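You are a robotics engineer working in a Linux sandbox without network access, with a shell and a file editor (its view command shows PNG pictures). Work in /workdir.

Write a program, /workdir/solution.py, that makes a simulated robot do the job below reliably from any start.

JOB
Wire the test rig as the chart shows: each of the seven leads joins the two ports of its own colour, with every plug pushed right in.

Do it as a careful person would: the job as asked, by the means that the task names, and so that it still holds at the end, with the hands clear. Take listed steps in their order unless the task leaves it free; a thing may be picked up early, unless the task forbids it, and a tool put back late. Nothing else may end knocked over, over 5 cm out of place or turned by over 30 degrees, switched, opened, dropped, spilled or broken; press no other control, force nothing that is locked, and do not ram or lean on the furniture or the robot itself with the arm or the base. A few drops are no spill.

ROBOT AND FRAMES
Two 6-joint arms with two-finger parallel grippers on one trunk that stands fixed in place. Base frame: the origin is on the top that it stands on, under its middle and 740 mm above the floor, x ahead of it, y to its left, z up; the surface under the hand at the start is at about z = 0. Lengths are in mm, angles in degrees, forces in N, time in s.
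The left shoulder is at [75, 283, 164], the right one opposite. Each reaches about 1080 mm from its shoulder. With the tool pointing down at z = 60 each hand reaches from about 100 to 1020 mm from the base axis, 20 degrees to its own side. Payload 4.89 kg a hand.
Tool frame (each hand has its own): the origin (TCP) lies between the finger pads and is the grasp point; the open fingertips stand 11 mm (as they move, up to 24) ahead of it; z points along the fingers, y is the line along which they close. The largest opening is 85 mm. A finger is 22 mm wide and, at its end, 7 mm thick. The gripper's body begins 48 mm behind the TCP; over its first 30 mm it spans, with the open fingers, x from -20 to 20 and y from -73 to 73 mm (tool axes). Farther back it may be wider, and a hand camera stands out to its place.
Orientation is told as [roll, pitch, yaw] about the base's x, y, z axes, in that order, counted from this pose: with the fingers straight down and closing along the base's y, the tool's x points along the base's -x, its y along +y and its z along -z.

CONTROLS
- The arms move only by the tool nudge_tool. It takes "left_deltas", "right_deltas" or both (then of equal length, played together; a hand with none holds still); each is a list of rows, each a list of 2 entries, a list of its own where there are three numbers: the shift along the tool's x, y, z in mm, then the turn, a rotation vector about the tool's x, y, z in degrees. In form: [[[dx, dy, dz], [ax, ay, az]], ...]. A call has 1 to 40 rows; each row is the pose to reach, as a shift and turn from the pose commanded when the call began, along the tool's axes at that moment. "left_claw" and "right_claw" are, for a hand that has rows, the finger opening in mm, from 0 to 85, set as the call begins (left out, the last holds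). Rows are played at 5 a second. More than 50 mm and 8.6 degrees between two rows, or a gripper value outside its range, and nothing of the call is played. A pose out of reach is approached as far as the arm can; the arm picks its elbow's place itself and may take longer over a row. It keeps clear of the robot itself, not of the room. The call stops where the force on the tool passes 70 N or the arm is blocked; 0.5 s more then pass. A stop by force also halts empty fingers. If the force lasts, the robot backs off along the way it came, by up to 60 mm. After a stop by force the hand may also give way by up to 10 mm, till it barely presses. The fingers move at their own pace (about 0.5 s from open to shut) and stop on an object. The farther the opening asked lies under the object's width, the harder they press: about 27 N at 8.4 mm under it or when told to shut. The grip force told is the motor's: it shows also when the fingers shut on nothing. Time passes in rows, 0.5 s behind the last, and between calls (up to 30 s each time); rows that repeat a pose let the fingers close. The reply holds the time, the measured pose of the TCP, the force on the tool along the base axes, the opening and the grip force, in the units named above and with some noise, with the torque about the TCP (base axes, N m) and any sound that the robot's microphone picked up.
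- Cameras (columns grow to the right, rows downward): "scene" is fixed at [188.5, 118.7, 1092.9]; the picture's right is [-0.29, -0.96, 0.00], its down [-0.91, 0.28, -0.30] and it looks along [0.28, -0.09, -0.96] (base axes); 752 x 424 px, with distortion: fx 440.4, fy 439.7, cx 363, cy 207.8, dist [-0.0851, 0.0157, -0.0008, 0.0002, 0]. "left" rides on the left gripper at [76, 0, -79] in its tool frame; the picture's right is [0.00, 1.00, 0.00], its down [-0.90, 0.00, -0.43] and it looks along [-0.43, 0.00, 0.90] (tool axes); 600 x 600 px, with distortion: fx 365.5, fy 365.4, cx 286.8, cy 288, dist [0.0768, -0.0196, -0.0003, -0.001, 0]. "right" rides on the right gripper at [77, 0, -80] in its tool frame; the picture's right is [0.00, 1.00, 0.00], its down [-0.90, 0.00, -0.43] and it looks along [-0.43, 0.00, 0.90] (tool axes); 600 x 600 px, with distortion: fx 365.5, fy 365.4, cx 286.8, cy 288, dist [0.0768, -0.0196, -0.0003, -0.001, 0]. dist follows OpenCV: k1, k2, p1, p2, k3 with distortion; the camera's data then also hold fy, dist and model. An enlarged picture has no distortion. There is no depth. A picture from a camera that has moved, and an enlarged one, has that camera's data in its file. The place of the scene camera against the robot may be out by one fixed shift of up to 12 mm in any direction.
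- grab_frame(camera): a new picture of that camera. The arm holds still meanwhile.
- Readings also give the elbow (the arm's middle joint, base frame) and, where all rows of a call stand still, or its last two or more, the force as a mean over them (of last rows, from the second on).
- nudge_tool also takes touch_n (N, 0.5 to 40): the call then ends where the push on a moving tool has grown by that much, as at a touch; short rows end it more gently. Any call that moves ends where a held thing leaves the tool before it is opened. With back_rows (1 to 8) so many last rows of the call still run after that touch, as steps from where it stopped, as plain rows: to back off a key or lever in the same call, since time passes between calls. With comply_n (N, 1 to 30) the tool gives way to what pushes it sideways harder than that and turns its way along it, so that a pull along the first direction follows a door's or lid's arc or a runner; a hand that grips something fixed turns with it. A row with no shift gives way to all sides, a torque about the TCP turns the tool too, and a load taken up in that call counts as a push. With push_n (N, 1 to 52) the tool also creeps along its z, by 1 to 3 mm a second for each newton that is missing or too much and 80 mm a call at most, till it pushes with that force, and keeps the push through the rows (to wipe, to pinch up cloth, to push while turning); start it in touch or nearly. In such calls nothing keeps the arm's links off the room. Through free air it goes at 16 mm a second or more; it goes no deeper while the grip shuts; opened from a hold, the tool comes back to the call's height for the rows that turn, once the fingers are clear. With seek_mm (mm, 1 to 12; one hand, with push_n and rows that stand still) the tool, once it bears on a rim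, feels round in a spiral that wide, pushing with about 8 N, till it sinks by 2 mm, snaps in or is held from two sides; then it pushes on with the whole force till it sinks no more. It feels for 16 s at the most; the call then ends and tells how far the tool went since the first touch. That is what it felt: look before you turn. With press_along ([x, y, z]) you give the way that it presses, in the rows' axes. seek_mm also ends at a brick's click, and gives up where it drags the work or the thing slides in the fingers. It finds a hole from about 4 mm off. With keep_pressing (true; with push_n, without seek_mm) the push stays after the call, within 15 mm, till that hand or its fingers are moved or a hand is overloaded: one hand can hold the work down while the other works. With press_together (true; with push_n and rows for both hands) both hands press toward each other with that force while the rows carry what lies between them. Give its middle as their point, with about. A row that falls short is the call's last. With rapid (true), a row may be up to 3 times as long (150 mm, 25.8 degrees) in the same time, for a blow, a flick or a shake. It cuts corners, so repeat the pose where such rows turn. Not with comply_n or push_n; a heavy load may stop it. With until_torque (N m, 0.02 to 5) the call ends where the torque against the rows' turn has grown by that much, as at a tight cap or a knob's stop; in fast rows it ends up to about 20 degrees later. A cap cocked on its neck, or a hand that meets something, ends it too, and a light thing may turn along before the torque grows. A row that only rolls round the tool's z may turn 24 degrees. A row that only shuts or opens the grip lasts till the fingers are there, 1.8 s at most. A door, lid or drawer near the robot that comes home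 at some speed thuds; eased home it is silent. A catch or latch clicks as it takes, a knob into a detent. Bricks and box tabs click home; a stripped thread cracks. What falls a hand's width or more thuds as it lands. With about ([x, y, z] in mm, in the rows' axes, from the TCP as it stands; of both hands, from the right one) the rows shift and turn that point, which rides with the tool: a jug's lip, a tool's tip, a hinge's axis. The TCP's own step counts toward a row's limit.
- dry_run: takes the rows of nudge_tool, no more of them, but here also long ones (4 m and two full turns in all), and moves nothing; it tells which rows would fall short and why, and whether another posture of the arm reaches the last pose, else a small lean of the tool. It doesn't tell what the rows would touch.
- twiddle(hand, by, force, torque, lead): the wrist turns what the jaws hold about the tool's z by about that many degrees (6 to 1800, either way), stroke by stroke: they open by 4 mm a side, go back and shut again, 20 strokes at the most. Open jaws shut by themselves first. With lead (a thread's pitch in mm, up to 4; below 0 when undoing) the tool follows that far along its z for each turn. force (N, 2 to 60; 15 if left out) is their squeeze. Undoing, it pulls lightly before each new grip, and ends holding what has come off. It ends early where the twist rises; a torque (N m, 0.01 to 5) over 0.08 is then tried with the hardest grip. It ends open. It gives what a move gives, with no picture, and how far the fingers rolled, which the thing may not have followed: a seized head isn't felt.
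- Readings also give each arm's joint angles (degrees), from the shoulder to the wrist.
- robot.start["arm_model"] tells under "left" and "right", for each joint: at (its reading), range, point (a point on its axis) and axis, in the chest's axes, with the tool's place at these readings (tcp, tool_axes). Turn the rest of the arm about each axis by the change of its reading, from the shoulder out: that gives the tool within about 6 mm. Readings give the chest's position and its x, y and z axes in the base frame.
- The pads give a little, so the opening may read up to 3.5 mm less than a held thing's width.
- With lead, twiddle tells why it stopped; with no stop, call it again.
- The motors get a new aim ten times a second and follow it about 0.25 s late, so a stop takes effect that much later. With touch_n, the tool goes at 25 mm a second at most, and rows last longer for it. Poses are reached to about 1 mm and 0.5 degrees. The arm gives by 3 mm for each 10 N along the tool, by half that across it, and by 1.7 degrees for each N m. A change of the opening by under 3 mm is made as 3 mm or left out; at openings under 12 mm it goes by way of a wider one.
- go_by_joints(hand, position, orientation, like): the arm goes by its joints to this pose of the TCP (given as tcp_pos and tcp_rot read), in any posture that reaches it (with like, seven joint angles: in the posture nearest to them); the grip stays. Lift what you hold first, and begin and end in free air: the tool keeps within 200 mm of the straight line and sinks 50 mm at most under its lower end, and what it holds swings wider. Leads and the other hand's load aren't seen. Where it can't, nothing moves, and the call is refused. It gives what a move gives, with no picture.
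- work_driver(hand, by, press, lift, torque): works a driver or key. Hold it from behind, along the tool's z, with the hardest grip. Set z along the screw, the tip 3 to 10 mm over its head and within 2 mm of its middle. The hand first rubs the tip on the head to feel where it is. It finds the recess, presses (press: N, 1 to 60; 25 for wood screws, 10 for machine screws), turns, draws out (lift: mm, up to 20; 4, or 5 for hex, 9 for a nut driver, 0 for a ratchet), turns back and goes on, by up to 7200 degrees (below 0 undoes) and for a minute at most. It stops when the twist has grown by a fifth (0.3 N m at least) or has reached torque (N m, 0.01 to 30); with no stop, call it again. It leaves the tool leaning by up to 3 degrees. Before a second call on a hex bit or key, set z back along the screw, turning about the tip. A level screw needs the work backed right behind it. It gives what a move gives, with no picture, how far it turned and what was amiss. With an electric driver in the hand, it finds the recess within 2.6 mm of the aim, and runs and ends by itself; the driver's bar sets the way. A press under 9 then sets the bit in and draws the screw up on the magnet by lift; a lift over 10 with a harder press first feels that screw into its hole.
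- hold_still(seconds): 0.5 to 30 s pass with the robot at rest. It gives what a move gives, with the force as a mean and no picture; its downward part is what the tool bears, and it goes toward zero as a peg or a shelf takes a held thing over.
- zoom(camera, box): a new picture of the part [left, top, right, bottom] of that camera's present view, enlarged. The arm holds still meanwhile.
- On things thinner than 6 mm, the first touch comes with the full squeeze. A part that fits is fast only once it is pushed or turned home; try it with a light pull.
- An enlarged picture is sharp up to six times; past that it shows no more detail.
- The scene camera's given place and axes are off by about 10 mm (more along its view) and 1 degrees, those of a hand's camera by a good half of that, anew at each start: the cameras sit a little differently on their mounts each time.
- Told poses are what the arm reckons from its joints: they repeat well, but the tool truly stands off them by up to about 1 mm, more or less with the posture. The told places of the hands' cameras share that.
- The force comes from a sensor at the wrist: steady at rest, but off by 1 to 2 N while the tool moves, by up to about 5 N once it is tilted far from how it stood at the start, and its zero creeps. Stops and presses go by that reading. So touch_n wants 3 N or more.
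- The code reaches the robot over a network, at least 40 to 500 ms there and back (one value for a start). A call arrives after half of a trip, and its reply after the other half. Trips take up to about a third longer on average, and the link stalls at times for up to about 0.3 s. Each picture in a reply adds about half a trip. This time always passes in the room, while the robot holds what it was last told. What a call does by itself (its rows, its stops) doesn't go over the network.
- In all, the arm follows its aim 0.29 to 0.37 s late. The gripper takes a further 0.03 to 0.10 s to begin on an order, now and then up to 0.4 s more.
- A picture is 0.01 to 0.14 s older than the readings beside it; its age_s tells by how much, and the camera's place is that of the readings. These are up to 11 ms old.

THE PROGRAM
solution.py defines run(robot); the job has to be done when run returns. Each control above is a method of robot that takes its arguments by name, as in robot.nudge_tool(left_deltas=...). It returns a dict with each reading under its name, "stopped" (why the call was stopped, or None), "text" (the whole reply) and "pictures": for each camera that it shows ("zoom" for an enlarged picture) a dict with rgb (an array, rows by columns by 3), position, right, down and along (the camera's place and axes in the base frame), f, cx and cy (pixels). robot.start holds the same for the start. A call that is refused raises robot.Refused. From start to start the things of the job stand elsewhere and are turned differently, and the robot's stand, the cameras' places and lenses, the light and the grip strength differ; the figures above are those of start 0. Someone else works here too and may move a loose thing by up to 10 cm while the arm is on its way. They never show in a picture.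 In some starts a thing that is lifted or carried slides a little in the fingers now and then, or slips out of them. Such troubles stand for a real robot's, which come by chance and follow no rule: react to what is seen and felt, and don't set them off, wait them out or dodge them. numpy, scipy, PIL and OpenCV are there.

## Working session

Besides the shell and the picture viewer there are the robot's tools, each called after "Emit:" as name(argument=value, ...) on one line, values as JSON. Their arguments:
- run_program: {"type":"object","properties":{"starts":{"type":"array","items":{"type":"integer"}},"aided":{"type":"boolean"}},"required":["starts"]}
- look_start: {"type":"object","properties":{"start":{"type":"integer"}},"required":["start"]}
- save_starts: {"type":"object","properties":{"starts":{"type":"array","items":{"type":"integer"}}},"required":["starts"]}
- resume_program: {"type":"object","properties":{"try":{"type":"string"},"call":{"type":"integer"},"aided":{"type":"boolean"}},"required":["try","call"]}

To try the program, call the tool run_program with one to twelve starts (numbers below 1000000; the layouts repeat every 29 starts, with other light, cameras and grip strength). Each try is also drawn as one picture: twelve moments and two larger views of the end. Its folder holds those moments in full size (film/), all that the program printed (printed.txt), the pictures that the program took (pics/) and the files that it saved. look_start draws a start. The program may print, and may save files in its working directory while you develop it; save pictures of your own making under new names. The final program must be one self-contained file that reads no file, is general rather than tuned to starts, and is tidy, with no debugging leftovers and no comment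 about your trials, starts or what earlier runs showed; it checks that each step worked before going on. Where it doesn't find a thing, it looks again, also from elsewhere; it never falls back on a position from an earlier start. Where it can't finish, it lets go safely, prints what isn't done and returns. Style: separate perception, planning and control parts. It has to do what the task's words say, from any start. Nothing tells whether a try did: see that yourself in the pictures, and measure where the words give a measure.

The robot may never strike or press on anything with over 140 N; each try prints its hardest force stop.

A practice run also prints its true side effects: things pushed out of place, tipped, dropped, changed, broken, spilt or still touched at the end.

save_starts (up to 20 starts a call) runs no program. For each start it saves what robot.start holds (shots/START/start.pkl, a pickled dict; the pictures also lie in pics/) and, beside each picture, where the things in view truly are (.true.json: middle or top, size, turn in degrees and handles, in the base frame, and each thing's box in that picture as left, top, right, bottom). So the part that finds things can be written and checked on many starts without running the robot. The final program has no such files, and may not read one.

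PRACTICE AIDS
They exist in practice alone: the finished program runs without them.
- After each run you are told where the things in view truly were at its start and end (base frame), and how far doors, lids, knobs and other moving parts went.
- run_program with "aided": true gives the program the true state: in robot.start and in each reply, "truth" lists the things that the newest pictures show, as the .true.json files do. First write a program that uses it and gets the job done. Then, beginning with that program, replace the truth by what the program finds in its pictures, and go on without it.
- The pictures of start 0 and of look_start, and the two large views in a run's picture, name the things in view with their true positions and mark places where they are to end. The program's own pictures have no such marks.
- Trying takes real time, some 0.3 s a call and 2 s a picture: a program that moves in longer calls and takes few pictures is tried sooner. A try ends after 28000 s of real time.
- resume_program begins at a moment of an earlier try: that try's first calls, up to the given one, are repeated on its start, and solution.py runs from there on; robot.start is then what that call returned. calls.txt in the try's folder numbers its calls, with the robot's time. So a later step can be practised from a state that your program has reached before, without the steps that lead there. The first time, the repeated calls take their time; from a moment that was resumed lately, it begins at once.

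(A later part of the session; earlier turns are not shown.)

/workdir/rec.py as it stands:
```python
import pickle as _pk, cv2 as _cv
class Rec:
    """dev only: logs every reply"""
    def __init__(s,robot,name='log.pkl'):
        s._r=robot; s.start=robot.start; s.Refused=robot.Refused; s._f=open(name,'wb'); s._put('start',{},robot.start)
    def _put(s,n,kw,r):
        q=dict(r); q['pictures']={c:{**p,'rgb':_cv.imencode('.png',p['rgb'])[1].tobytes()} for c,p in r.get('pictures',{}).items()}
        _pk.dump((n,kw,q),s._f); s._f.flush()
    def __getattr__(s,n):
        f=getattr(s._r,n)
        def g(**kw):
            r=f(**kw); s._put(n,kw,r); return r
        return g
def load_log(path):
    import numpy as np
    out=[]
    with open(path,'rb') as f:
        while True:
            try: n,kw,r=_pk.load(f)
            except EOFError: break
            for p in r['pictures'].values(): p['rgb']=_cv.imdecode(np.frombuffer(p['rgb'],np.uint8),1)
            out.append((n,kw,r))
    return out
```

```bash
cd /workdir; cat > stops.py <<'E'
import sys
from rec import load_log
import numpy as np
for d in sys.argv[1:]:
    L=load_log(d+'/log.pkl')
    for i,(n,kw,r) in enumerate(L):
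        s=r.get('stopped') or ''
        if (s and 'as much as was asked' not in s and 'sank' not in s) or 'out of reach' in r.get('text',''):
            side='left' if 'left hand' in (s or r['text']) else 'right'
            print(d[5:],i,(s or 'OUT OF REACH '+str([v for k,v in r.items() if 'reach' in k]))[:130],r[side+'_tcp_pos'],r[side+'_tcp_rot'],r[side+'_gripper_width'],[k for k in kw if 'deltas' not in k])
E
python3 stops.py runs/020_start0 runs/020_start17; grep -v "fit \[\|grip z" runs/020_start0/notes.txt | cut -c1-150
```

```text
020_start0 406 stopped in row 5 (right hand): the force on the tool passed its limit at 84 N (the readings are from after the stop); the commande [476.3, -280.9, 68.7] [0.0, -11.7, 0.3] 20.1 []
020_start0 407 stopped in row 7 (right hand): the force on the tool passed its limit at 75 N (the readings are from after the stop); the commande [478.6, -281.2, 65.9] [-0.3, -14.0, 0.2] 20.1 []
020_start0 408 stopped in row 8 (right hand): the force on the tool passed its limit at 70 N (the readings are from after the stop); the commande [480.3, -281.2, 65.9] [0.0, -14.7, 0.1] 20.1 []
020_start17 14 OUT OF REACH ["row 4 (row 4: the arm would meet the robot's body; short by 13.0 mm and 6.0 degrees)", "row 4 (row 4: the arm would [312.6, 224.6, 132.7] [-0.6, -37.8, 6.3] 85.3 ['left_claw', 'right_claw']
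020_start17 17 OUT OF REACH ["row 1 (row 1: the arm would meet the robot's body; short by 14.0 mm and 8.0 degrees)", "row 1 (row 1: the arm would [312.6, 224.6, 132.6] [-0.6, -37.7, 6.4] 85.3 ['left_claw', 'right_claw']
020_start17 20 OUT OF REACH ["row 1 (row 1: the arm would meet the robot's body; short by 16.0 mm and 7.0 degrees)", "row 1 (row 1: the arm would [312.6, 224.6, 132.6] [-0.6, -37.7, 6.4] 85.3 ['left_claw', 'right_claw']
020_start17 385 stopped in row 4 (right hand): the force on the tool passed its limit at 119 N (the readings are from after the stop); the command [375.8, -281.2, 69.2] [-0.1, -12.5, -0.3] 19.9 []
020_start17 386 stopped in row 7 (right hand): the force on the tool passed its limit at 91 N (the readings are from after the stop); the commande [377.6, -280.8, 68.2] [0.0, -11.9, -0.1] 19.9 []
020_start17 389 stopped in row 2 (right hand): the force on the tool passed its limit at 101 N (the readings are from after the stop); the command [389.1, -281.4, 69.5] [0.0, -13.6, 0.0] 27.9 ['right_claw']
020_start17 520 stopped in row 5 (right hand): the force on the tool passed its limit at 91 N (the readings are from after the stop); the commande [375.3, -281.2, 68.9] [0.2, -11.9, -0.3] 19.9 []
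020_start17 748 OUT OF REACH ["row 7 (row 7: the arm would meet the robot's body; short by 6.0 mm and 1.0 degrees)"] [338.0, 301.0, 85.1] [-0.1, -22.1, 17.4] 16.0 ['touch_n']
020_start17 898 stopped in row 5 (right hand): the force on the tool passed its limit at 70 N (the readings are from after the stop); the commande [374.1, -281.2, 67.0] [0.1, -11.1, -0.1] 19.9 []
020_start17 899 stopped in row 4 (right hand): the force on the tool passed its limit at 105 N (the readings are from after the stop); the command [375.0, -281.2, 67.4] [0.4, -11.7, -0.1] 19.9 []
020_start17 900 stopped in row 5 (right hand): the force on the tool passed its limit at 102 N (the readings are from after the stop); the command [376.0, -281.2, 67.0] [0.5, -12.4, -0.1] 19.9 []
020_start17 901 stopped in row 6 (right hand): the force on the tool passed its limit at 79 N (the readings are from after the stop); the commande [378.1, -281.2, 67.8] [0.3, -12.3, -0.1] 19.9 []
  81 cal [('left', 0.22, -0.05, []), ('right', 0.21, 0.56, [])]
  90 STEP t97 black [472.6 296.6] yaw 2 sc 0.77 -> 297 tilt 12 open 20 cost 0.8 sb 19 entry [0. 0.]
 104   again 0.59 [ 1.4  0.1 -0.8] [ 0.6 -0.3] 0.59 
 106   SEEK [-0.7  1.2 -0.3] stopped in row 3 (left hand): it sank and bears again, or is held from two sides; the commanded pose is now the measured 
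 107   start 3.8 [-3.5  1.8  0.8]
 109   push [20, 16] over 0.6 [-15.9   2.7   0.9] ['snap'] 
 120 STEP t149 black [474.9 229.9] yaw 2 sc 0.73 -> 213 tilt 12 open 20 cost 0.8 sb 19 entry [0. 0.]
 134   again 0.56 [ 0.7 -0.4 -0.7] [0.1 0.3] 0.56 
 135   start 2.9 [-7.7  1.1  1.4]
 136   push [14] over -0.5 [-13.6   2.6   2.3] ['snap'] 
 147 STEP t193 red [ 363.3 -124.7] yaw 10 sc 0.90 -> -102 tilt 12 open 21 cost 0.8 sb 19 entry [0. 0.]
 163   again 0.63 [ 1.  -0.  -0.3] [0.3 0.2] 0.63 
 164   start 2.7 [-7.5 -1.3  0.7]
 166   push [22, 17] over 0.4 [-17.4  -1.2   3.7] ['snap'] 
 177 STEP t247 yellow [410.5 154.2] yaw -17 sc 0.90 -> 129 tilt 12 open 21 cost 0.8 sb 19 entry [0. 0.]
 191   again 0.62 [ 1.3 -0.4 -0.9] [0.4 0.1] 0.62 
 192   start 3.6 [-5.3 -0.3  0.7]
 193   push [12] over 1.0 [-11.6   2.    3.2] ['snap'] 
 204 STEP t293 purple [477.1 375.8] yaw -0 sc 0.95 -> 171 tilt 12 open 26 cost 0.8 sb 19 entry [0. 0.]
 218   again 0.45 [ 3.4  0.  -2.3] [1.7 0.1] 0.54 SLID
 222   start 3.5 [-3.6 -0.7 -1.9]
 224   push [12, 13] over 2.2 [-13.    0.5  -0.9] ['snap'] 
 235 STEP t351 white [471.4  21.1] yaw -12 sc 0.75 -> 89 tilt 12 open 21 cost 0.8 sb 19 entry [0. 0.]
 252   again 0.57 [-0.2 -0.1  0.2] [0.3 0.1] 0.58 
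 253   start 3.1 [-5.9  0.1  0.8]
 254   push [10] over 0.4 [-10.1  -0.2   2. ] ['snap'] 
 265 STEP t399 purple [473.3 444.7] yaw 51 sc 0.97 ('SHIFT', array([-20.,  20.,   0.])) tilt 20 open 26 cost 31.3 sb 32 entry [-2.4  9.7]
 287 STEP t441 purple [453.  459.7] yaw 58 sc 0.96 -> 384 tilt 12 open 26 cost 1.2 sb 22 entry [0. 0.]
 301   again 0.47 [ 4.3  0.1 -2.8] [1.3 0.3] 0.57 SLID
 306   start 2.7 [-8.5 -0.7  1.9]
 312   push [27, 31, 33, 33, 33, 34] over 5.1 [-33.6   3.9  -2.5] [] NOSNAP
 316   port purple 384 [-2.   0.8  0.5] [ 1.8 -2.2] q0.32
 325 STEP t501 green [ 448.5 -367.7] yaw -38 sc 0.91 -> -143 tilt 12 open 19 cost 1.3 sb 22 entry [0. 0.]
 343   again 0.64 [ 1.   0.2 -0.6] [0.6 0.1] 0.65 
 344   start 3.7 [-4.4 -2.4 -0.9]
 346   push [14, 14] over 0.9 [-14.5  -2.9   0.1] ['snap'] 
 357 STEP t560 white [456.1 -46.7] yaw -23 sc 0.76 -> -63 tilt 12 open 21 cost 0.8 sb 19 entry [0. 0.]
 372   again 0.55 [-0.4 -0.  -0.1] [ 0. -0.] 0.55 
 373   start 3.8 [-4.5  1.5  0.1]
 375   push [12, 15] over 1.7 [-14.9   2.5   1.6] ['snap'] 
 386 STEP t606 blue [ 387.5 -259.1] yaw -9 sc 0.93 -> -281 tilt 12 open 30 cost 1.2 sb 22 entry [0. 0.]
 401   again 0.55 [ 3.1 -0.1 -1.8] [ 2.3 -0.3] 0.66 SLID
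 405   start 2.7 [-10.6  -0.6  -0.6]
 410   push [8, 6, 1, 33, 37] over 4.8 [-36.6  -1.7   7.6] [] NOSNAP
 414   port blue -281 [-3.1  0.  -0.5] [-2.1  0.1] q0.64
 418   push [12] over -0.6 [-11.8   0.2   0.4] ['snap'] 
 422   port blue -281 [ 0.1 -0.1 -0.3] [-1.3 -0.7] q0.65
 431 STEP t678 green [ 408.8 -416.9] yaw -72 sc 0.90 -> -388 tilt 12 open 19 cost 1.5 sb 22 entry [0. 0.]
 446   again 0.62 [ 0.5 -0.  -0.5] [ 0.6 -0.5] 0.62 
 447   start 3.9 [-4.8  0.7 -1. ]
 452   push [22, 26, 28, 30, 25] over 5.6 [-24.8  -1.    0.4] ['snap'] 
 463 STEP t731 yellow [422.5  48.2] yaw -29 sc 0.87 -> -23 tilt 12 open 21 cost 1.2 sb 19 entry [0. 0.]
 480   again 0.59 [ 0.9 -0.3 -0.9] [ 0.4 -0. ] 0.6 
 481   start 3.0 [-6.1  2.7  1.2]
 484   push [20, 17, 22] over 1.9 [-21.7   3.1   3.6] ['snap'] 
 495 STEP t783 red [358.    7.4] yaw 67 sc 0.85 -> 50 tilt 12 open 21 cost 2.9 sb 19 entry [-13.4  -0.8]
 513   again 0.6 [ 1.9 -0.1 -1.2] [0.8 0.4] 0.62 
 514   start 2.9 [-6.  -2.2  0.8]
 516   push [18, 14] over 1.4 [-13.9  -4.    2.1] ['snap'] 
 527 STEP t837 blue [ 422.  -159.1] yaw 35 sc 0.89 -> -186 tilt 12 open 30 cost 4.5 sb 22 entry [-16.3  13. ]
 543   again 0.54 [ 3.2 -0.2 -1.8] [ 2.3 -0.1] 0.63 SLID
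 547   start 3.8 [-3.3 -0.8 -0.8]
 550   push [16, 16, 21] over 2.7 [-21.3  -1.6   0.6] ['snap'] 
 561 STEP t892 purple [499.3 381.3] yaw 37 sc 0.72 ('SHIFT', array([-80.,  20.,   0.])) tilt 0 open 17 cost 40.9 sb 66 entry [-18.5   7.5]
 582 STEP t930 purple [417.5 401.3] yaw 48 sc 0.95 -> 384 tilt 12 open 26 cost 0.8 sb 19 entry [0. 0.]
 596   again 0.41 [ 4.7 -1.  -2.6] [ 2.1 -0.3] 0.57 SLID
 601   start 4.5 [-1.4  0.5 -4.8]
 606   push [15, 20, 20, 29, 31] over 4.8 [-31.2   2.    2.1] ['snap'] 
 610   port green -388 [-0.1 -0.1  0.1] [-0.5 -0.8] q0.61
 612   port blue -281 [-0.5 -0.2 -0.2] [-0.3  0.5] q0.66
 614   port blue -186 [ 0.9 -0.  -0.8] [-3.4 -0.5] q0.60
 616   port green -143 [ 0.2 -0.1  0.1] [-0.5  0. ] q0.58
 618   port red -102 [-0.  -0.3  0.3] [ 0.9 -0.4] q0.66
 621   port white -63 [0.4 0.  0.5] [ 0.7 -0.4] q0.62
 623   port yellow -23 [1.9 0.3 0. ] [-0.  -2.3] q0.64
 626   port red 50 [ 0.4 -0.1  0.2] [-0.   0.3] q0.61
 629   port white 89 [-0.1 -0.3  0.7] [1.3 0.7] q0.63
 631   port yellow 129 [0.2 0.1 0.4] [ 0.3 -0.1] q0.70
 633   port purple 171 [-0.3  0.2 -0.3] [-0.9 -2.3] q0.65
 635   port black 213 [-0.8 -0.4  0.1] [ 0.  -0.3] q0.57
 637   port black 297 [-0.3 -0.3  0. ] [ 0.1 -0.1] q0.56
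 639   port purple 384 [ 1.7 -0.4 -0.2] [-1.9  0.4] q0.55
```

```bash
cd /workdir && grep -v "fit \[\|grip z\|again\|start \|\['snap'\]\|port .* q0.[5-7]" runs/020_start17/notes.txt | cut -c1-150;  grep -B2 "no plug" runs/020_start17/notes.txt | grep fit
```

```text
  81 cal [('left', 0.21, 0.02, []), ('right', 0.2, 0.32, [])]
  90 STEP t126 blue [ 230.2 -257.9] yaw -15 sc 0.90 ('SHIFT', array([80., 60.,  0.])) tilt -10 open 30 cost 25.0 sb 16 entry [0. 0.]
 113 STEP t179 red [ 336.4 -121.1] yaw -10 sc 0.93 -> -103 tilt 12 open 21 cost 0.8 sb 19 entry [0. 0.]
 141 STEP t235 black [291.5 204.2] yaw 0 sc 0.85 -> 299 tilt 8 open 20 cost 1.8 sb 19 entry [0. 0.]
 171 STEP t296 black [284.3 113.7] yaw -41 sc 0.86 -> 214 tilt 12 open 20 cost 2.1 sb 19 entry [-2.6 -3. ]
 202 STEP t359 red [378.2 -51.6] yaw -10 sc 0.92 -> 49 tilt 12 open 21 cost 0.8 sb 19 entry [0. 0.]
 231 STEP t419 yellow [376.8  82.7] yaw -5 sc 0.92 -> -21 tilt 12 open 21 cost 0.8 sb 19 entry [0. 0.]
 261 STEP t479 white [283.   94.9] yaw 34 sc 0.81 -> 91 tilt 12 open 21 cost 1.8 sb 19 entry [7.2 0.1]
 292 STEP t540 yellow [393.1 187.5] yaw -0 sc 0.77 ('SHIFT', array([-30., -30.,   0.])) tilt 20 open 21 cost 31.3 sb 32 entry [-12.    0.1]
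 313 STEP t581 yellow [366.1 160.3] yaw -6 sc 0.89 -> 131 tilt 12 open 21 cost 1.4 sb 19 entry [0.4 4. ]
 344 STEP t638 white [349.4  60.9] yaw 30 sc 0.78 -> -61 tilt 12 open 21 cost 2.5 sb 19 entry [-5.9 10.4]
 349  ! take no plug lies there
 349  ! plug_in no plug lies there
 353   port white -61 [-0.7  0.1  0. ] [ 0.1 -0.5] q0.18
 362 STEP t674 blue [ 310.5 -191.7] yaw 9 sc 0.94 -> -282 tilt 12 open 30 cost 1.2 sb 22 entry [0. 0.]
 388   push [3, 1, 36, 45] over -0.1 [-44.6  -2.6  13.3] [] NOSNAP
 392   port blue -282 [-2.8 -0.2 -0. ] [-0.2  1.7] q0.33
 401 STEP t748 blue [ 292.5 -129.2] yaw 45 sc 0.91 -> -187 tilt 12 open 30 cost 3.2 sb 22 entry [ 8.4 -8.5]
 435 STEP t813 purple [384.8 388.3] yaw -1 sc 0.88 -> 172 tilt 4 open 26 cost 4.1 sb 22 entry [-6.   0.1]
 467 STEP t887 green [ 377.6 -302.6] yaw 3 sc 0.89 -> -144 tilt 8 open 19 cost 5.2 sb 28 entry [0. 0.]
 498 STEP t950 blue [ 399.9 -278.5] yaw -0 sc 0.69 -> -282 tilt 12 open 30 cost 4.9 sb 22 entry [-17.9  16.1]
 523   push [4, 38, 41, 44] over -0.9 [-44.1  -0.5  18.7] [] NOSNAP
 527   port blue -282 [-2.5 -1.8 -0. ] [0.1 0.5] q0.40
 532   push [1, 4] over 5.5 [-4.2  0.3  1.3] [] NOSNAP
 536   port blue -282 [-2.2 -1.   0.3] [1.3 2.4] q0.38
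 542   push [7, 13, 17] over 4.6 [-16.7  -1.8  -3.4] [] NOSNAP
 546   port blue -282 [-2.9  1.5  0. ] [-0.  -0.9] q0.36
 551   push [1, 5] over 5.1 [-4.6 -2.1  0.7] [] NOSNAP
 555   port blue -282 [-4.7  2.2 -0.7] [-0.4  6.5] q0.34
 564 STEP t1075 blue [ 398.8 -290.4] yaw -14 sc 0.72 -> -282 tilt 12 open 30 cost 4.6 sb 22 entry [-15.6 -12.5]
 568  ! reach_in stopped in row 9 (right hand): the force on the tool changed by as much as was asked; the 
 568  ! take stopped in row 9 (right hand): the force on the tool changed by as much as was asked; the 
 568  ! plug_in stopped in row 9 (right hand): the force on the tool changed by as much as was asked; the 
 572   port blue -282 [-2.4 -0.9  0. ] [-0.1  2.4] q0.37
 577   push [1, 5] over 4.4 [-5.4 -0.8  0.1] [] NOSNAP
 581   port blue -282 [-2.6 -0.6 -0. ] [0.1 3. ] q0.37
 586   push [1, 6] over 4.6 [-5.6 -0.8 -0.3] [] NOSNAP
 590   port blue -282 [-2.4  1.3  0. ] [ 0.1 -1.2] q0.36
 595   push [1, 4] over 4.6 [-4.3 -1.7  0.1] [] NOSNAP
 599   port blue -282 [-2.5  0.5  0.1] [ 0. -3.] q0.35
 608 STEP t1158 green [ 371.3 -364.9] yaw -40 sc 0.89 -> -389 tilt 8 open 19 cost 6.8 sb 28 entry [ -0.6 -10. ]
 631   push [25, 26, 24, 25, 27] over 5.2 [-26.8  -2.8   0.3] [] NOSNAP
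 655 STEP t1244 white [367.6  46.9] yaw 27 sc 0.55 -> -61 tilt 12 open 21 cost 16.2 sb 19 entry [-14.3  15.2]
 660  ! take no plug lies there
 660  ! plug_in no plug lies there
 664   port white -61 [-0.5  0.2  0. ] [ 0.1 -0.3] q0.18
 673 STEP t1277 purple [378.7 450. ] yaw 51 sc 0.97 ('SHIFT', array([  0., -60.,   0.])) tilt 0 open 17 cost 45.2 sb 74 entry [-9.  8.]
 694 STEP t1319 purple [378.6 389.4] yaw 49 sc 0.96 ('SHIFT', array([-20., -50.,   0.])) tilt 0 open 17 cost 43.1 sb 66 entry [-5.5  5.8]
 715 STEP t1359 purple [361.9 336.1] yaw 42 sc 0.93 ('SHIFT', array([  0., -80.,   0.])) tilt 0 open 17 cost 43.7 sb 50 entry [-4.7 -3.8]
 736 STEP t1401 purple [365.1 254.4] yaw 29 sc 0.95 -> 386 tilt 22 open 26 cost 3.2 sb 22 entry [0. 0.]
 753  ! plug_in the pose is out of reach
 755   port purple 386 [-2.6  0.9  0.7] [ 2.4 -1.3] q0.30
 764 STEP t1457 purple [365.9 254.5] yaw 23 sc 0.94 -> 386 tilt 12 open 26 cost 16.5 sb 28 entry [0. 0.]
 794 STEP t1516 white [404.1  11.9] yaw 1 sc 0.59 ('SHIFT', array([-60.,  60.,   0.])) tilt 10 open 17 cost 45.2 sb 50 entry [-24.6 -19.3]
 800  ! grip a finger landed on something
 800  ! shift_plug a finger landed on something
 811 no step
 820 no step
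 825   port blue -282 [-1.8 -1.7  0.3] [1.3 1. ] q0.39
 831   push [6, 10, 15] over 5.3 [-15.4  -1.5  -1.5] [] NOSNAP
 835   port blue -282 [-2.4 -0.9 -0.1] [-0.1  2.5] q0.37
 840   push [2, 5] over 4.9 [-5.1 -0.1 -0.4] [] NOSNAP
 844   port blue -282 [-5.5  2.  -1. ] [-1.4  6. ] q0.33
 853   port white -61 [-0.7  0.1  0. ] [ 0.1 -0.4] q0.18
 880 STEP t1669 blue [ 398.8 -290.6] yaw -15 sc 0.72 -> -282 tilt 12 open 30 cost 19.3 sb 28 entry [-19.5  -3. ]
 912 no step
 921 no step
 930 no step
 939 no step
 953   port white -61 [-0.6  0.1  0. ] [ 0.1 -0.4] q0.18
 980 no step
 989 no step
 998 no step
 349   fit [ 4.4 -2.6  0. ] [-0.3  9.7] q0.34
 660   fit [1.6 1.2 0. ] [-0.1  0.3] q0.07
```

View /workdir/runs/020_start17/film.png

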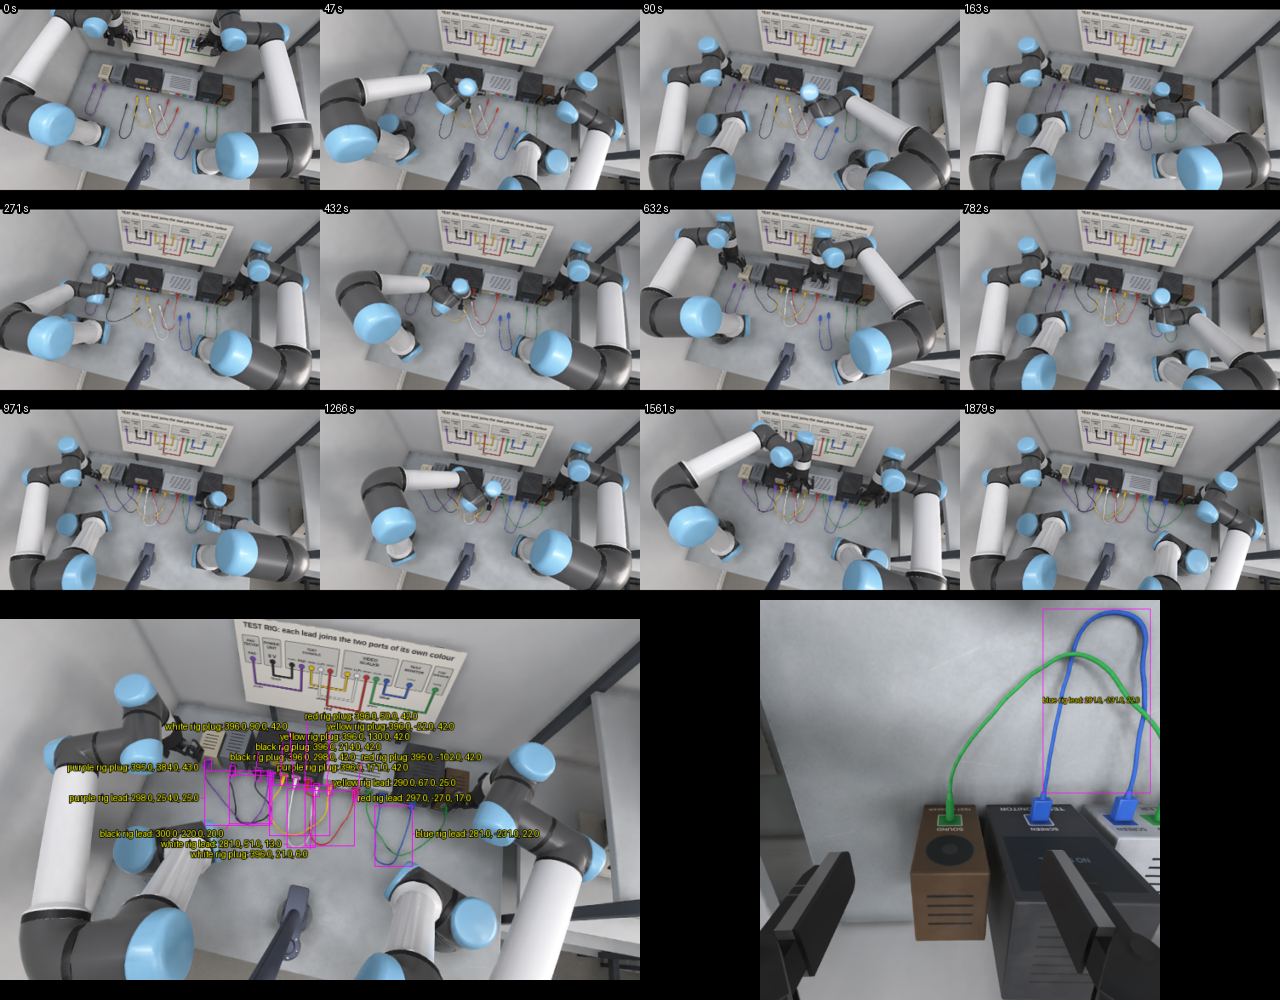

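```bash
cd /workdir && wc -l src/*.py && cat src/10_base.py src/20_view.py
```

```text
  103 src/10_base.py
  190 src/20_view.py
  212 src/30_table.py
  108 src/35_fit.py
   96 src/40_room.py
  164 src/50_plan.py
  144 src/60_control.py
  198 src/65_handle.py
   53 src/70_ports.py
  129 src/80_work.py
   10 src/90_run.py
 1407 total
"""Wire the test rig: push both plugs of each lead into the two ports of its colour.

Lengths are in mm, angles in degrees and forces in N; places are in the base frame.
"""
from dataclasses import dataclass, field, replace

import cv2
import numpy as np
from scipy import ndimage
from scipy.optimize import least_squares
from scipy.spatial.transform import Rotation


# =============================================================================
# The parts, the hand, and geometry
# =============================================================================

@dataclass(frozen=True)
class Kind:
    """A kind of plug: a boot, a body and a pin, one behind the other."""
    width: float
    height: float
    pin_width: float
    pin_height: float
    pin_length: float
    collar: float = 0.0             # length of the metal ring that ends the body
    overhead: float = 102.0         # height of the devices round its ports

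    @property
    def flat(self):
        return self.width > self.height


PHONO = Kind(11.3, 11.3, 3.0, 3.0, 9.2, collar=4.0)
KINDS = {
    "purple": Kind(16.0, 9.0, 12.0, 4.5, 8.0),
    "black": Kind(10.0, 10.0, 5.3, 5.3, 8.5),
    "yellow": PHONO,
    "white": PHONO,
    "red": PHONO,
    "blue": Kind(20.0, 10.0, 14.0, 4.5, 8.0, overhead=160.0),
    "green": Kind(9.0, 9.0, 3.2, 3.2, 13.5, overhead=160.0),
}
BODY, BOOT, CORD = 28.7, 9.2, 4.0   # body length, boot length, cord thickness
BOOT_WIDTHS = (5.2, 7.6)            # at the cord and at the body
PATCH = (28.0, 24.0)                # the coloured patch round a port
PORT_HEIGHT = 42.0                  # above the table
HUES = {"red": 5, "yellow": 50, "green": 130, "blue": 220, "purple": 275}

SERVES = {"left": ("purple", "black", "yellow", "white"), "right": ("red", "blue", "green")}
OUTWARD = {"left": 1.0, "right": -1.0}
FINGER_TIP = 24.0                   # ahead of the TCP, at small openings
FINGER_HALF = 11.0                  # half a finger's width
FINGER_THICK = 7.0
LENS = np.array([77.0, 0.0, -80.0])           # the hand camera, in the tool frame
LENS_AXIS = np.array([-0.43, 0.0, 0.903])

ARM_FOOT = np.array([60.0, 420.0, 164.0])     # the left arm's first joint, at shoulder height
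UPPER_ARM, FOREARM = 425.0, 392.0
WRIST = (127.0, 100.0, 242.0)       # the links from the forearm's end to the TCP
TOOL_OFFSET = 134.0                 # of the tool from the first joint's plane, toward the other arm
HOME_LANE = ARM_FOOT[1] - TOOL_OFFSET         # at this y the arm takes up the least room sideways
LEAST_SPAN = 163.0                  # from the shoulder to the forearm's end, with the elbow fully bent
SIDE_ROOM = 208.0                   # free beyond the outermost ports, up to the wall and the rack
RIG_HEIGHT = 160.0

LOW, SLIDE, HIGH = 10.0, 17.0, 58.0           # lifts that clear lying cords, lying plugs, and seated plugs

AHEAD, LEFT, UP = np.eye(3)


def from_rpy(rpy):
    """The tool's axes for a reading of roll, pitch and yaw."""
    return Rotation.from_euler("xyz", rpy, degrees=True).as_matrix() @ np.diag([-1.0, 1.0, -1.0])


def attitude(tilt=0.0, yaw=0.0, roll=0.0):
    """Tool axes with the fingers pointing down and, by tilt, ahead along yaw."""
    return from_rpy([roll, -tilt, yaw])


def turn(rotvec):
    return Rotation.from_rotvec(rotvec, degrees=True).as_matrix()


def turn_between(axes, other):
    """The rotation vector, in the first frame, that leads to the second."""
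    return Rotation.from_matrix(axes.T @ other).as_rotvec(degrees=True)


def heading(yaw):
    yaw = np.radians(yaw)
    return np.stack([np.cos(yaw), np.sin(yaw), np.zeros_like(yaw)], -1)


def wrap(angle):
    return (angle + 180.0) % 360.0 - 180.0


def ramp(value, low, high):
    return np.clip((value - low) / (high - low), 0.0, 1.0)


# =============================================================================
# Perception: cameras and ports
# =============================================================================

class View:
    """A picture with the pose of its camera, corrected for how the camera sits on its mount."""

    def __init__(self, picture, mount, fingers=()):
        self.rgb = picture["rgb"]
        self.fingers = fingers
        self.told_place = np.array(picture["position"], float)
        told = np.array([picture["right"], picture["down"], picture["along"]], float).T
        self.told_axes = Rotation.from_matrix(told).as_matrix()
        self.focal = np.array([picture["f"], picture.get("fy", picture["f"])], float)
        self.centre = np.array([picture["cx"], picture["cy"]], float) - 0.5
        self.dist = picture.get("dist", np.zeros(5))
        self.remount(mount)

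    def remount(self, mount):
        self.place = self.told_place + self.told_axes @ mount[:3]
        self.axes = self.told_axes @ turn(mount[3:])

    def project(self, points):
        local = (np.asarray(points, float) - self.place) @ self.axes
        depth = np.maximum(local[..., 2], 1.0)
        x, y = local[..., 0] / depth, local[..., 1] / depth
        k1, k2, p1, p2, k3 = self.dist
        r2 = np.minimum(x * x + y * y, 2.0)
        gain = 1 + r2 * (k1 + r2 * (k2 + r2 * k3))
        bent = np.stack([x * gain + 2 * p1 * x * y + p2 * (r2 + 2 * x * x),
                         y * gain + 2 * p2 * x * y + p1 * (r2 + 2 * y * y)], -1)
        return bent * self.focal + self.centre

    def sample(self, grid):
        """The colours at a two-dimensional grid of points, and which of them are in the picture."""
        pixels = self.project(grid).astype(np.float32)
        inside = np.all((pixels >= 1) & (pixels <= np.array(self.rgb.shape[1::-1]) - 2), -1)
        colours = cv2.remap(self.rgb, pixels, None, cv2.INTER_LINEAR, borderMode=cv2.BORDER_REPLICATE)
        return colours.astype(np.float32), inside

    def behind_fingers(self, grid):
        mask = np.zeros(self.rgb.shape[:2], np.uint8)
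        for corners in self.fingers:
            cv2.fillConvexPoly(mask, cv2.convexHull(self.project(corners).astype(np.int32)), 1)
        return cv2.remap(mask, self.project(grid).astype(np.float32), None, cv2.INTER_NEAREST) > 0


def plane_grid(origin, down, across, rows, columns):
    """Points of a plane: rows are offsets along down, columns offsets along across."""
    return (np.asarray(origin, float) + np.multiply.outer(rows, down)[:, None]
            + np.multiply.outer(columns, across)[None, :])


def steps(half, step):
    count = int(round(half / step))
    return np.arange(-count, count + 1) * step


def peak_offset(before, at, after):
    """Where a parabola through three neighbouring values has its top, in steps from the middle."""
    return float(np.clip(0.5 * (before - after) / min(before - 2 * at + after, -1e-9), -1, 1))


def hue_and_saturation(rgb):
    hsv = cv2.cvtColor(np.asarray(rgb, np.float32).reshape(-1, 1, 3), cv2.COLOR_RGB2HSV)
    return hsv[:, 0, 0].reshape(rgb.shape[:-1]), hsv[:, 0, 1].reshape(rgb.shape[:-1])


def framed_holes(view, face_x):
    """Points of the upright plane at face_x that look like a rectangle with a hole in its middle."""
    step = 0.5
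    grid = plane_grid([face_x, view.place[1], PORT_HEIGHT], UP, LEFT, steps(40, step), steps(300, step))
    image, inside = view.sample(grid)
    image = np.sqrt(cv2.GaussianBlur(image, (0, 0), 1.0))
    inside = cv2.erode(inside.astype(np.uint8), np.ones((7, 7))) > 0
    upright = np.linalg.norm(cv2.Sobel(image, -1, 1, 0), axis=2) * inside
    level = np.linalg.norm(cv2.Sobel(image, -1, 0, 1), axis=2) * inside
    hole = 2 * cv2.blur(np.hypot(upright, level), (17, 17))
    side_edges = cv2.dilate(np.maximum(upright - level, 0), np.ones((1, 5)))
    top_edges = cv2.dilate(np.maximum(level - upright, 0), np.ones((5, 1)))
    best = np.zeros(hole.shape, np.float32)
    for scale in 1.08 ** np.arange(-3, 4):
        a, b = (int(round(scale * size / 2 / step)) for size in PATCH)
        sides = cv2.erode(side_edges, np.ones((int(1.3 * b) | 1, 1)))
        tops = cv2.erode(top_edges, np.ones((1, int(1.3 * a) | 1)))
        score = np.min([np.roll(sides, a, 1), np.roll(sides, -a, 1),
                        np.roll(tops, b, 0), np.roll(tops, -b, 0), hole], 0)
        best = np.maximum(best, cv2.GaussianBlur(score, (0, 0), 1.5))
    return grid[(best == ndimage.maximum_filter(best, 49)) & (best > 1.0)]


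def symmetry_centre(view, point):
    """The centre of the point-symmetric pattern near a point of the panel, and how symmetric it is."""
    step = 0.2
    point = np.array(point, float)
    for reach in (15, 4, 4):
        image, inside = view.sample(plane_grid(point, UP, LEFT, steps(14.5, step), steps(17, step)))
        image = cv2.GaussianBlur(image, (0, 0), 1) - cv2.GaussianBlur(image, (0, 0), 8)
        turned = np.ascontiguousarray(image[::-1, ::-1][reach:-reach, reach:-reach])
        match = cv2.matchTemplate(image, turned, cv2.TM_CCOEFF_NORMED)
        row, column = np.add(np.unravel_index(match[1:-1, 1:-1].argmax(), (2 * reach - 1,) * 2), 1)
        point[1] += (column - reach + peak_offset(*match[row, column - 1:column + 2])) * step / 2
        point[2] += (row - reach + peak_offset(*match[row - 1:row + 2, column])) * step / 2
    return point, match.max() * inside.all()


def patch_colour(view, point):
    """The name of the colour above and below a port's hole."""
    rows = np.array([-8.0, -7.0, -6.0, 6.0, 7.0, 8.0])
    colours, _ = view.sample(plane_grid(point, UP, LEFT, rows, steps(9, 1.0)))
    table = np.median(view.rgb[:len(view.rgb) // 3].reshape(-1, 3), 0) + 1.0
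    colour = np.median(colours.reshape(-1, 3), 0) / table
    hue, saturation = hue_and_saturation(colour)
    if saturation > 0.35:
        return min(HUES, key=lambda name: abs(wrap(hue - HUES[name])))
    return "white" if colour.mean() > 0.6 else "black"


def ports_in(view, face_x):
    """The colours and centres of the ports that a picture shows, if the rig's face is at face_x."""
    centres = [symmetry_centre(view, guess) for guess in framed_holes(view, face_x)]
    return [(patch_colour(view, point), point) for point, symmetry in centres if symmetry > 0.8]


@dataclass(eq=False)
class Port:
    colour: str
    place: np.ndarray
    sightings: list = field(default_factory=list)       # pairs of a view and a pixel


class PortMap:
    """The ports as one hand's camera sees them, solved together with that camera's mount."""

    def __init__(self):
        self.face_x = None
        self.mount = np.zeros(6)
        self.views = []
        self.ports = []

    def add(self, view):
        self.views.append(view)
        faces = [self.face_x] if self.ports else view.place[0] + 100.0 * 1.12 ** np.arange(13)
        for colour, point in max((ports_in(view, face_x) for face_x in faces), key=len):
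            known = [p for p in self.ports if p.colour == colour and abs(p.place[1] - point[1]) < 45]
            if not known:
                known = [Port(colour, point)]
                self.ports += known
            known[0].sightings.append((view, view.project(point)))
        if self.ports:
            self.solve()

    def solve(self):
        seen = {view: [] for view in self.views}
        for index, port in enumerate(self.ports):
            for view, pixel in port.sightings:
                seen[view].append((index, *pixel))
        seen = {view: np.array(rows) for view, rows in seen.items() if rows}

        def errors(unknowns):
            mount, places = unknowns[:6], unknowns[6:].reshape(-1, 3)
            parts = [mount / [8, 8, 12, 1, 1, 1], (places[:, 0] - places[:, 0].mean()) / 20,
                     [(places[:, 2].mean() - PORT_HEIGHT) / 10]]
            for view, rows in seen.items():
                view.remount(mount)
                parts.append((view.project(places[rows[:, 0].astype(int)]) - rows[:, 1:]).ravel() / 0.4)
            return np.concatenate(parts)

        start = np.concatenate([self.mount] + [port.place for port in self.ports])
        result = least_squares(errors, start, loss="soft_l1", f_scale=2.0, x_scale="jac", max_nfev=60)
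        self.mount = result.x[:6]
        for port, place in zip(self.ports, result.x[6:].reshape(-1, 3)):
            port.place = place
        self.face_x = float(np.median([port.place[0] for port in self.ports]))
        self.error = float(np.sqrt(np.mean(result.fun[7 + len(self.ports):] ** 2))) * 0.4

    def of_colour(self, colour):
        """The two ports of a colour that were seen most often, the left one first."""
        ports = sorted((p for p in self.ports if p.colour == colour), key=lambda p: -len(p.sightings))
        return sorted(ports[:2], key=lambda p: -p.place[1])

    def lacks(self, colours, sightings):
        """The colours that don't have two ports which were seen so often."""
        return [colour for colour in colours
                if sum(len(port.sightings) >= sightings for port in self.of_colour(colour)) < 2]

    def table_z(self):
        return float(np.median([port.place[2] for port in self.ports])) - PORT_HEIGHT
```

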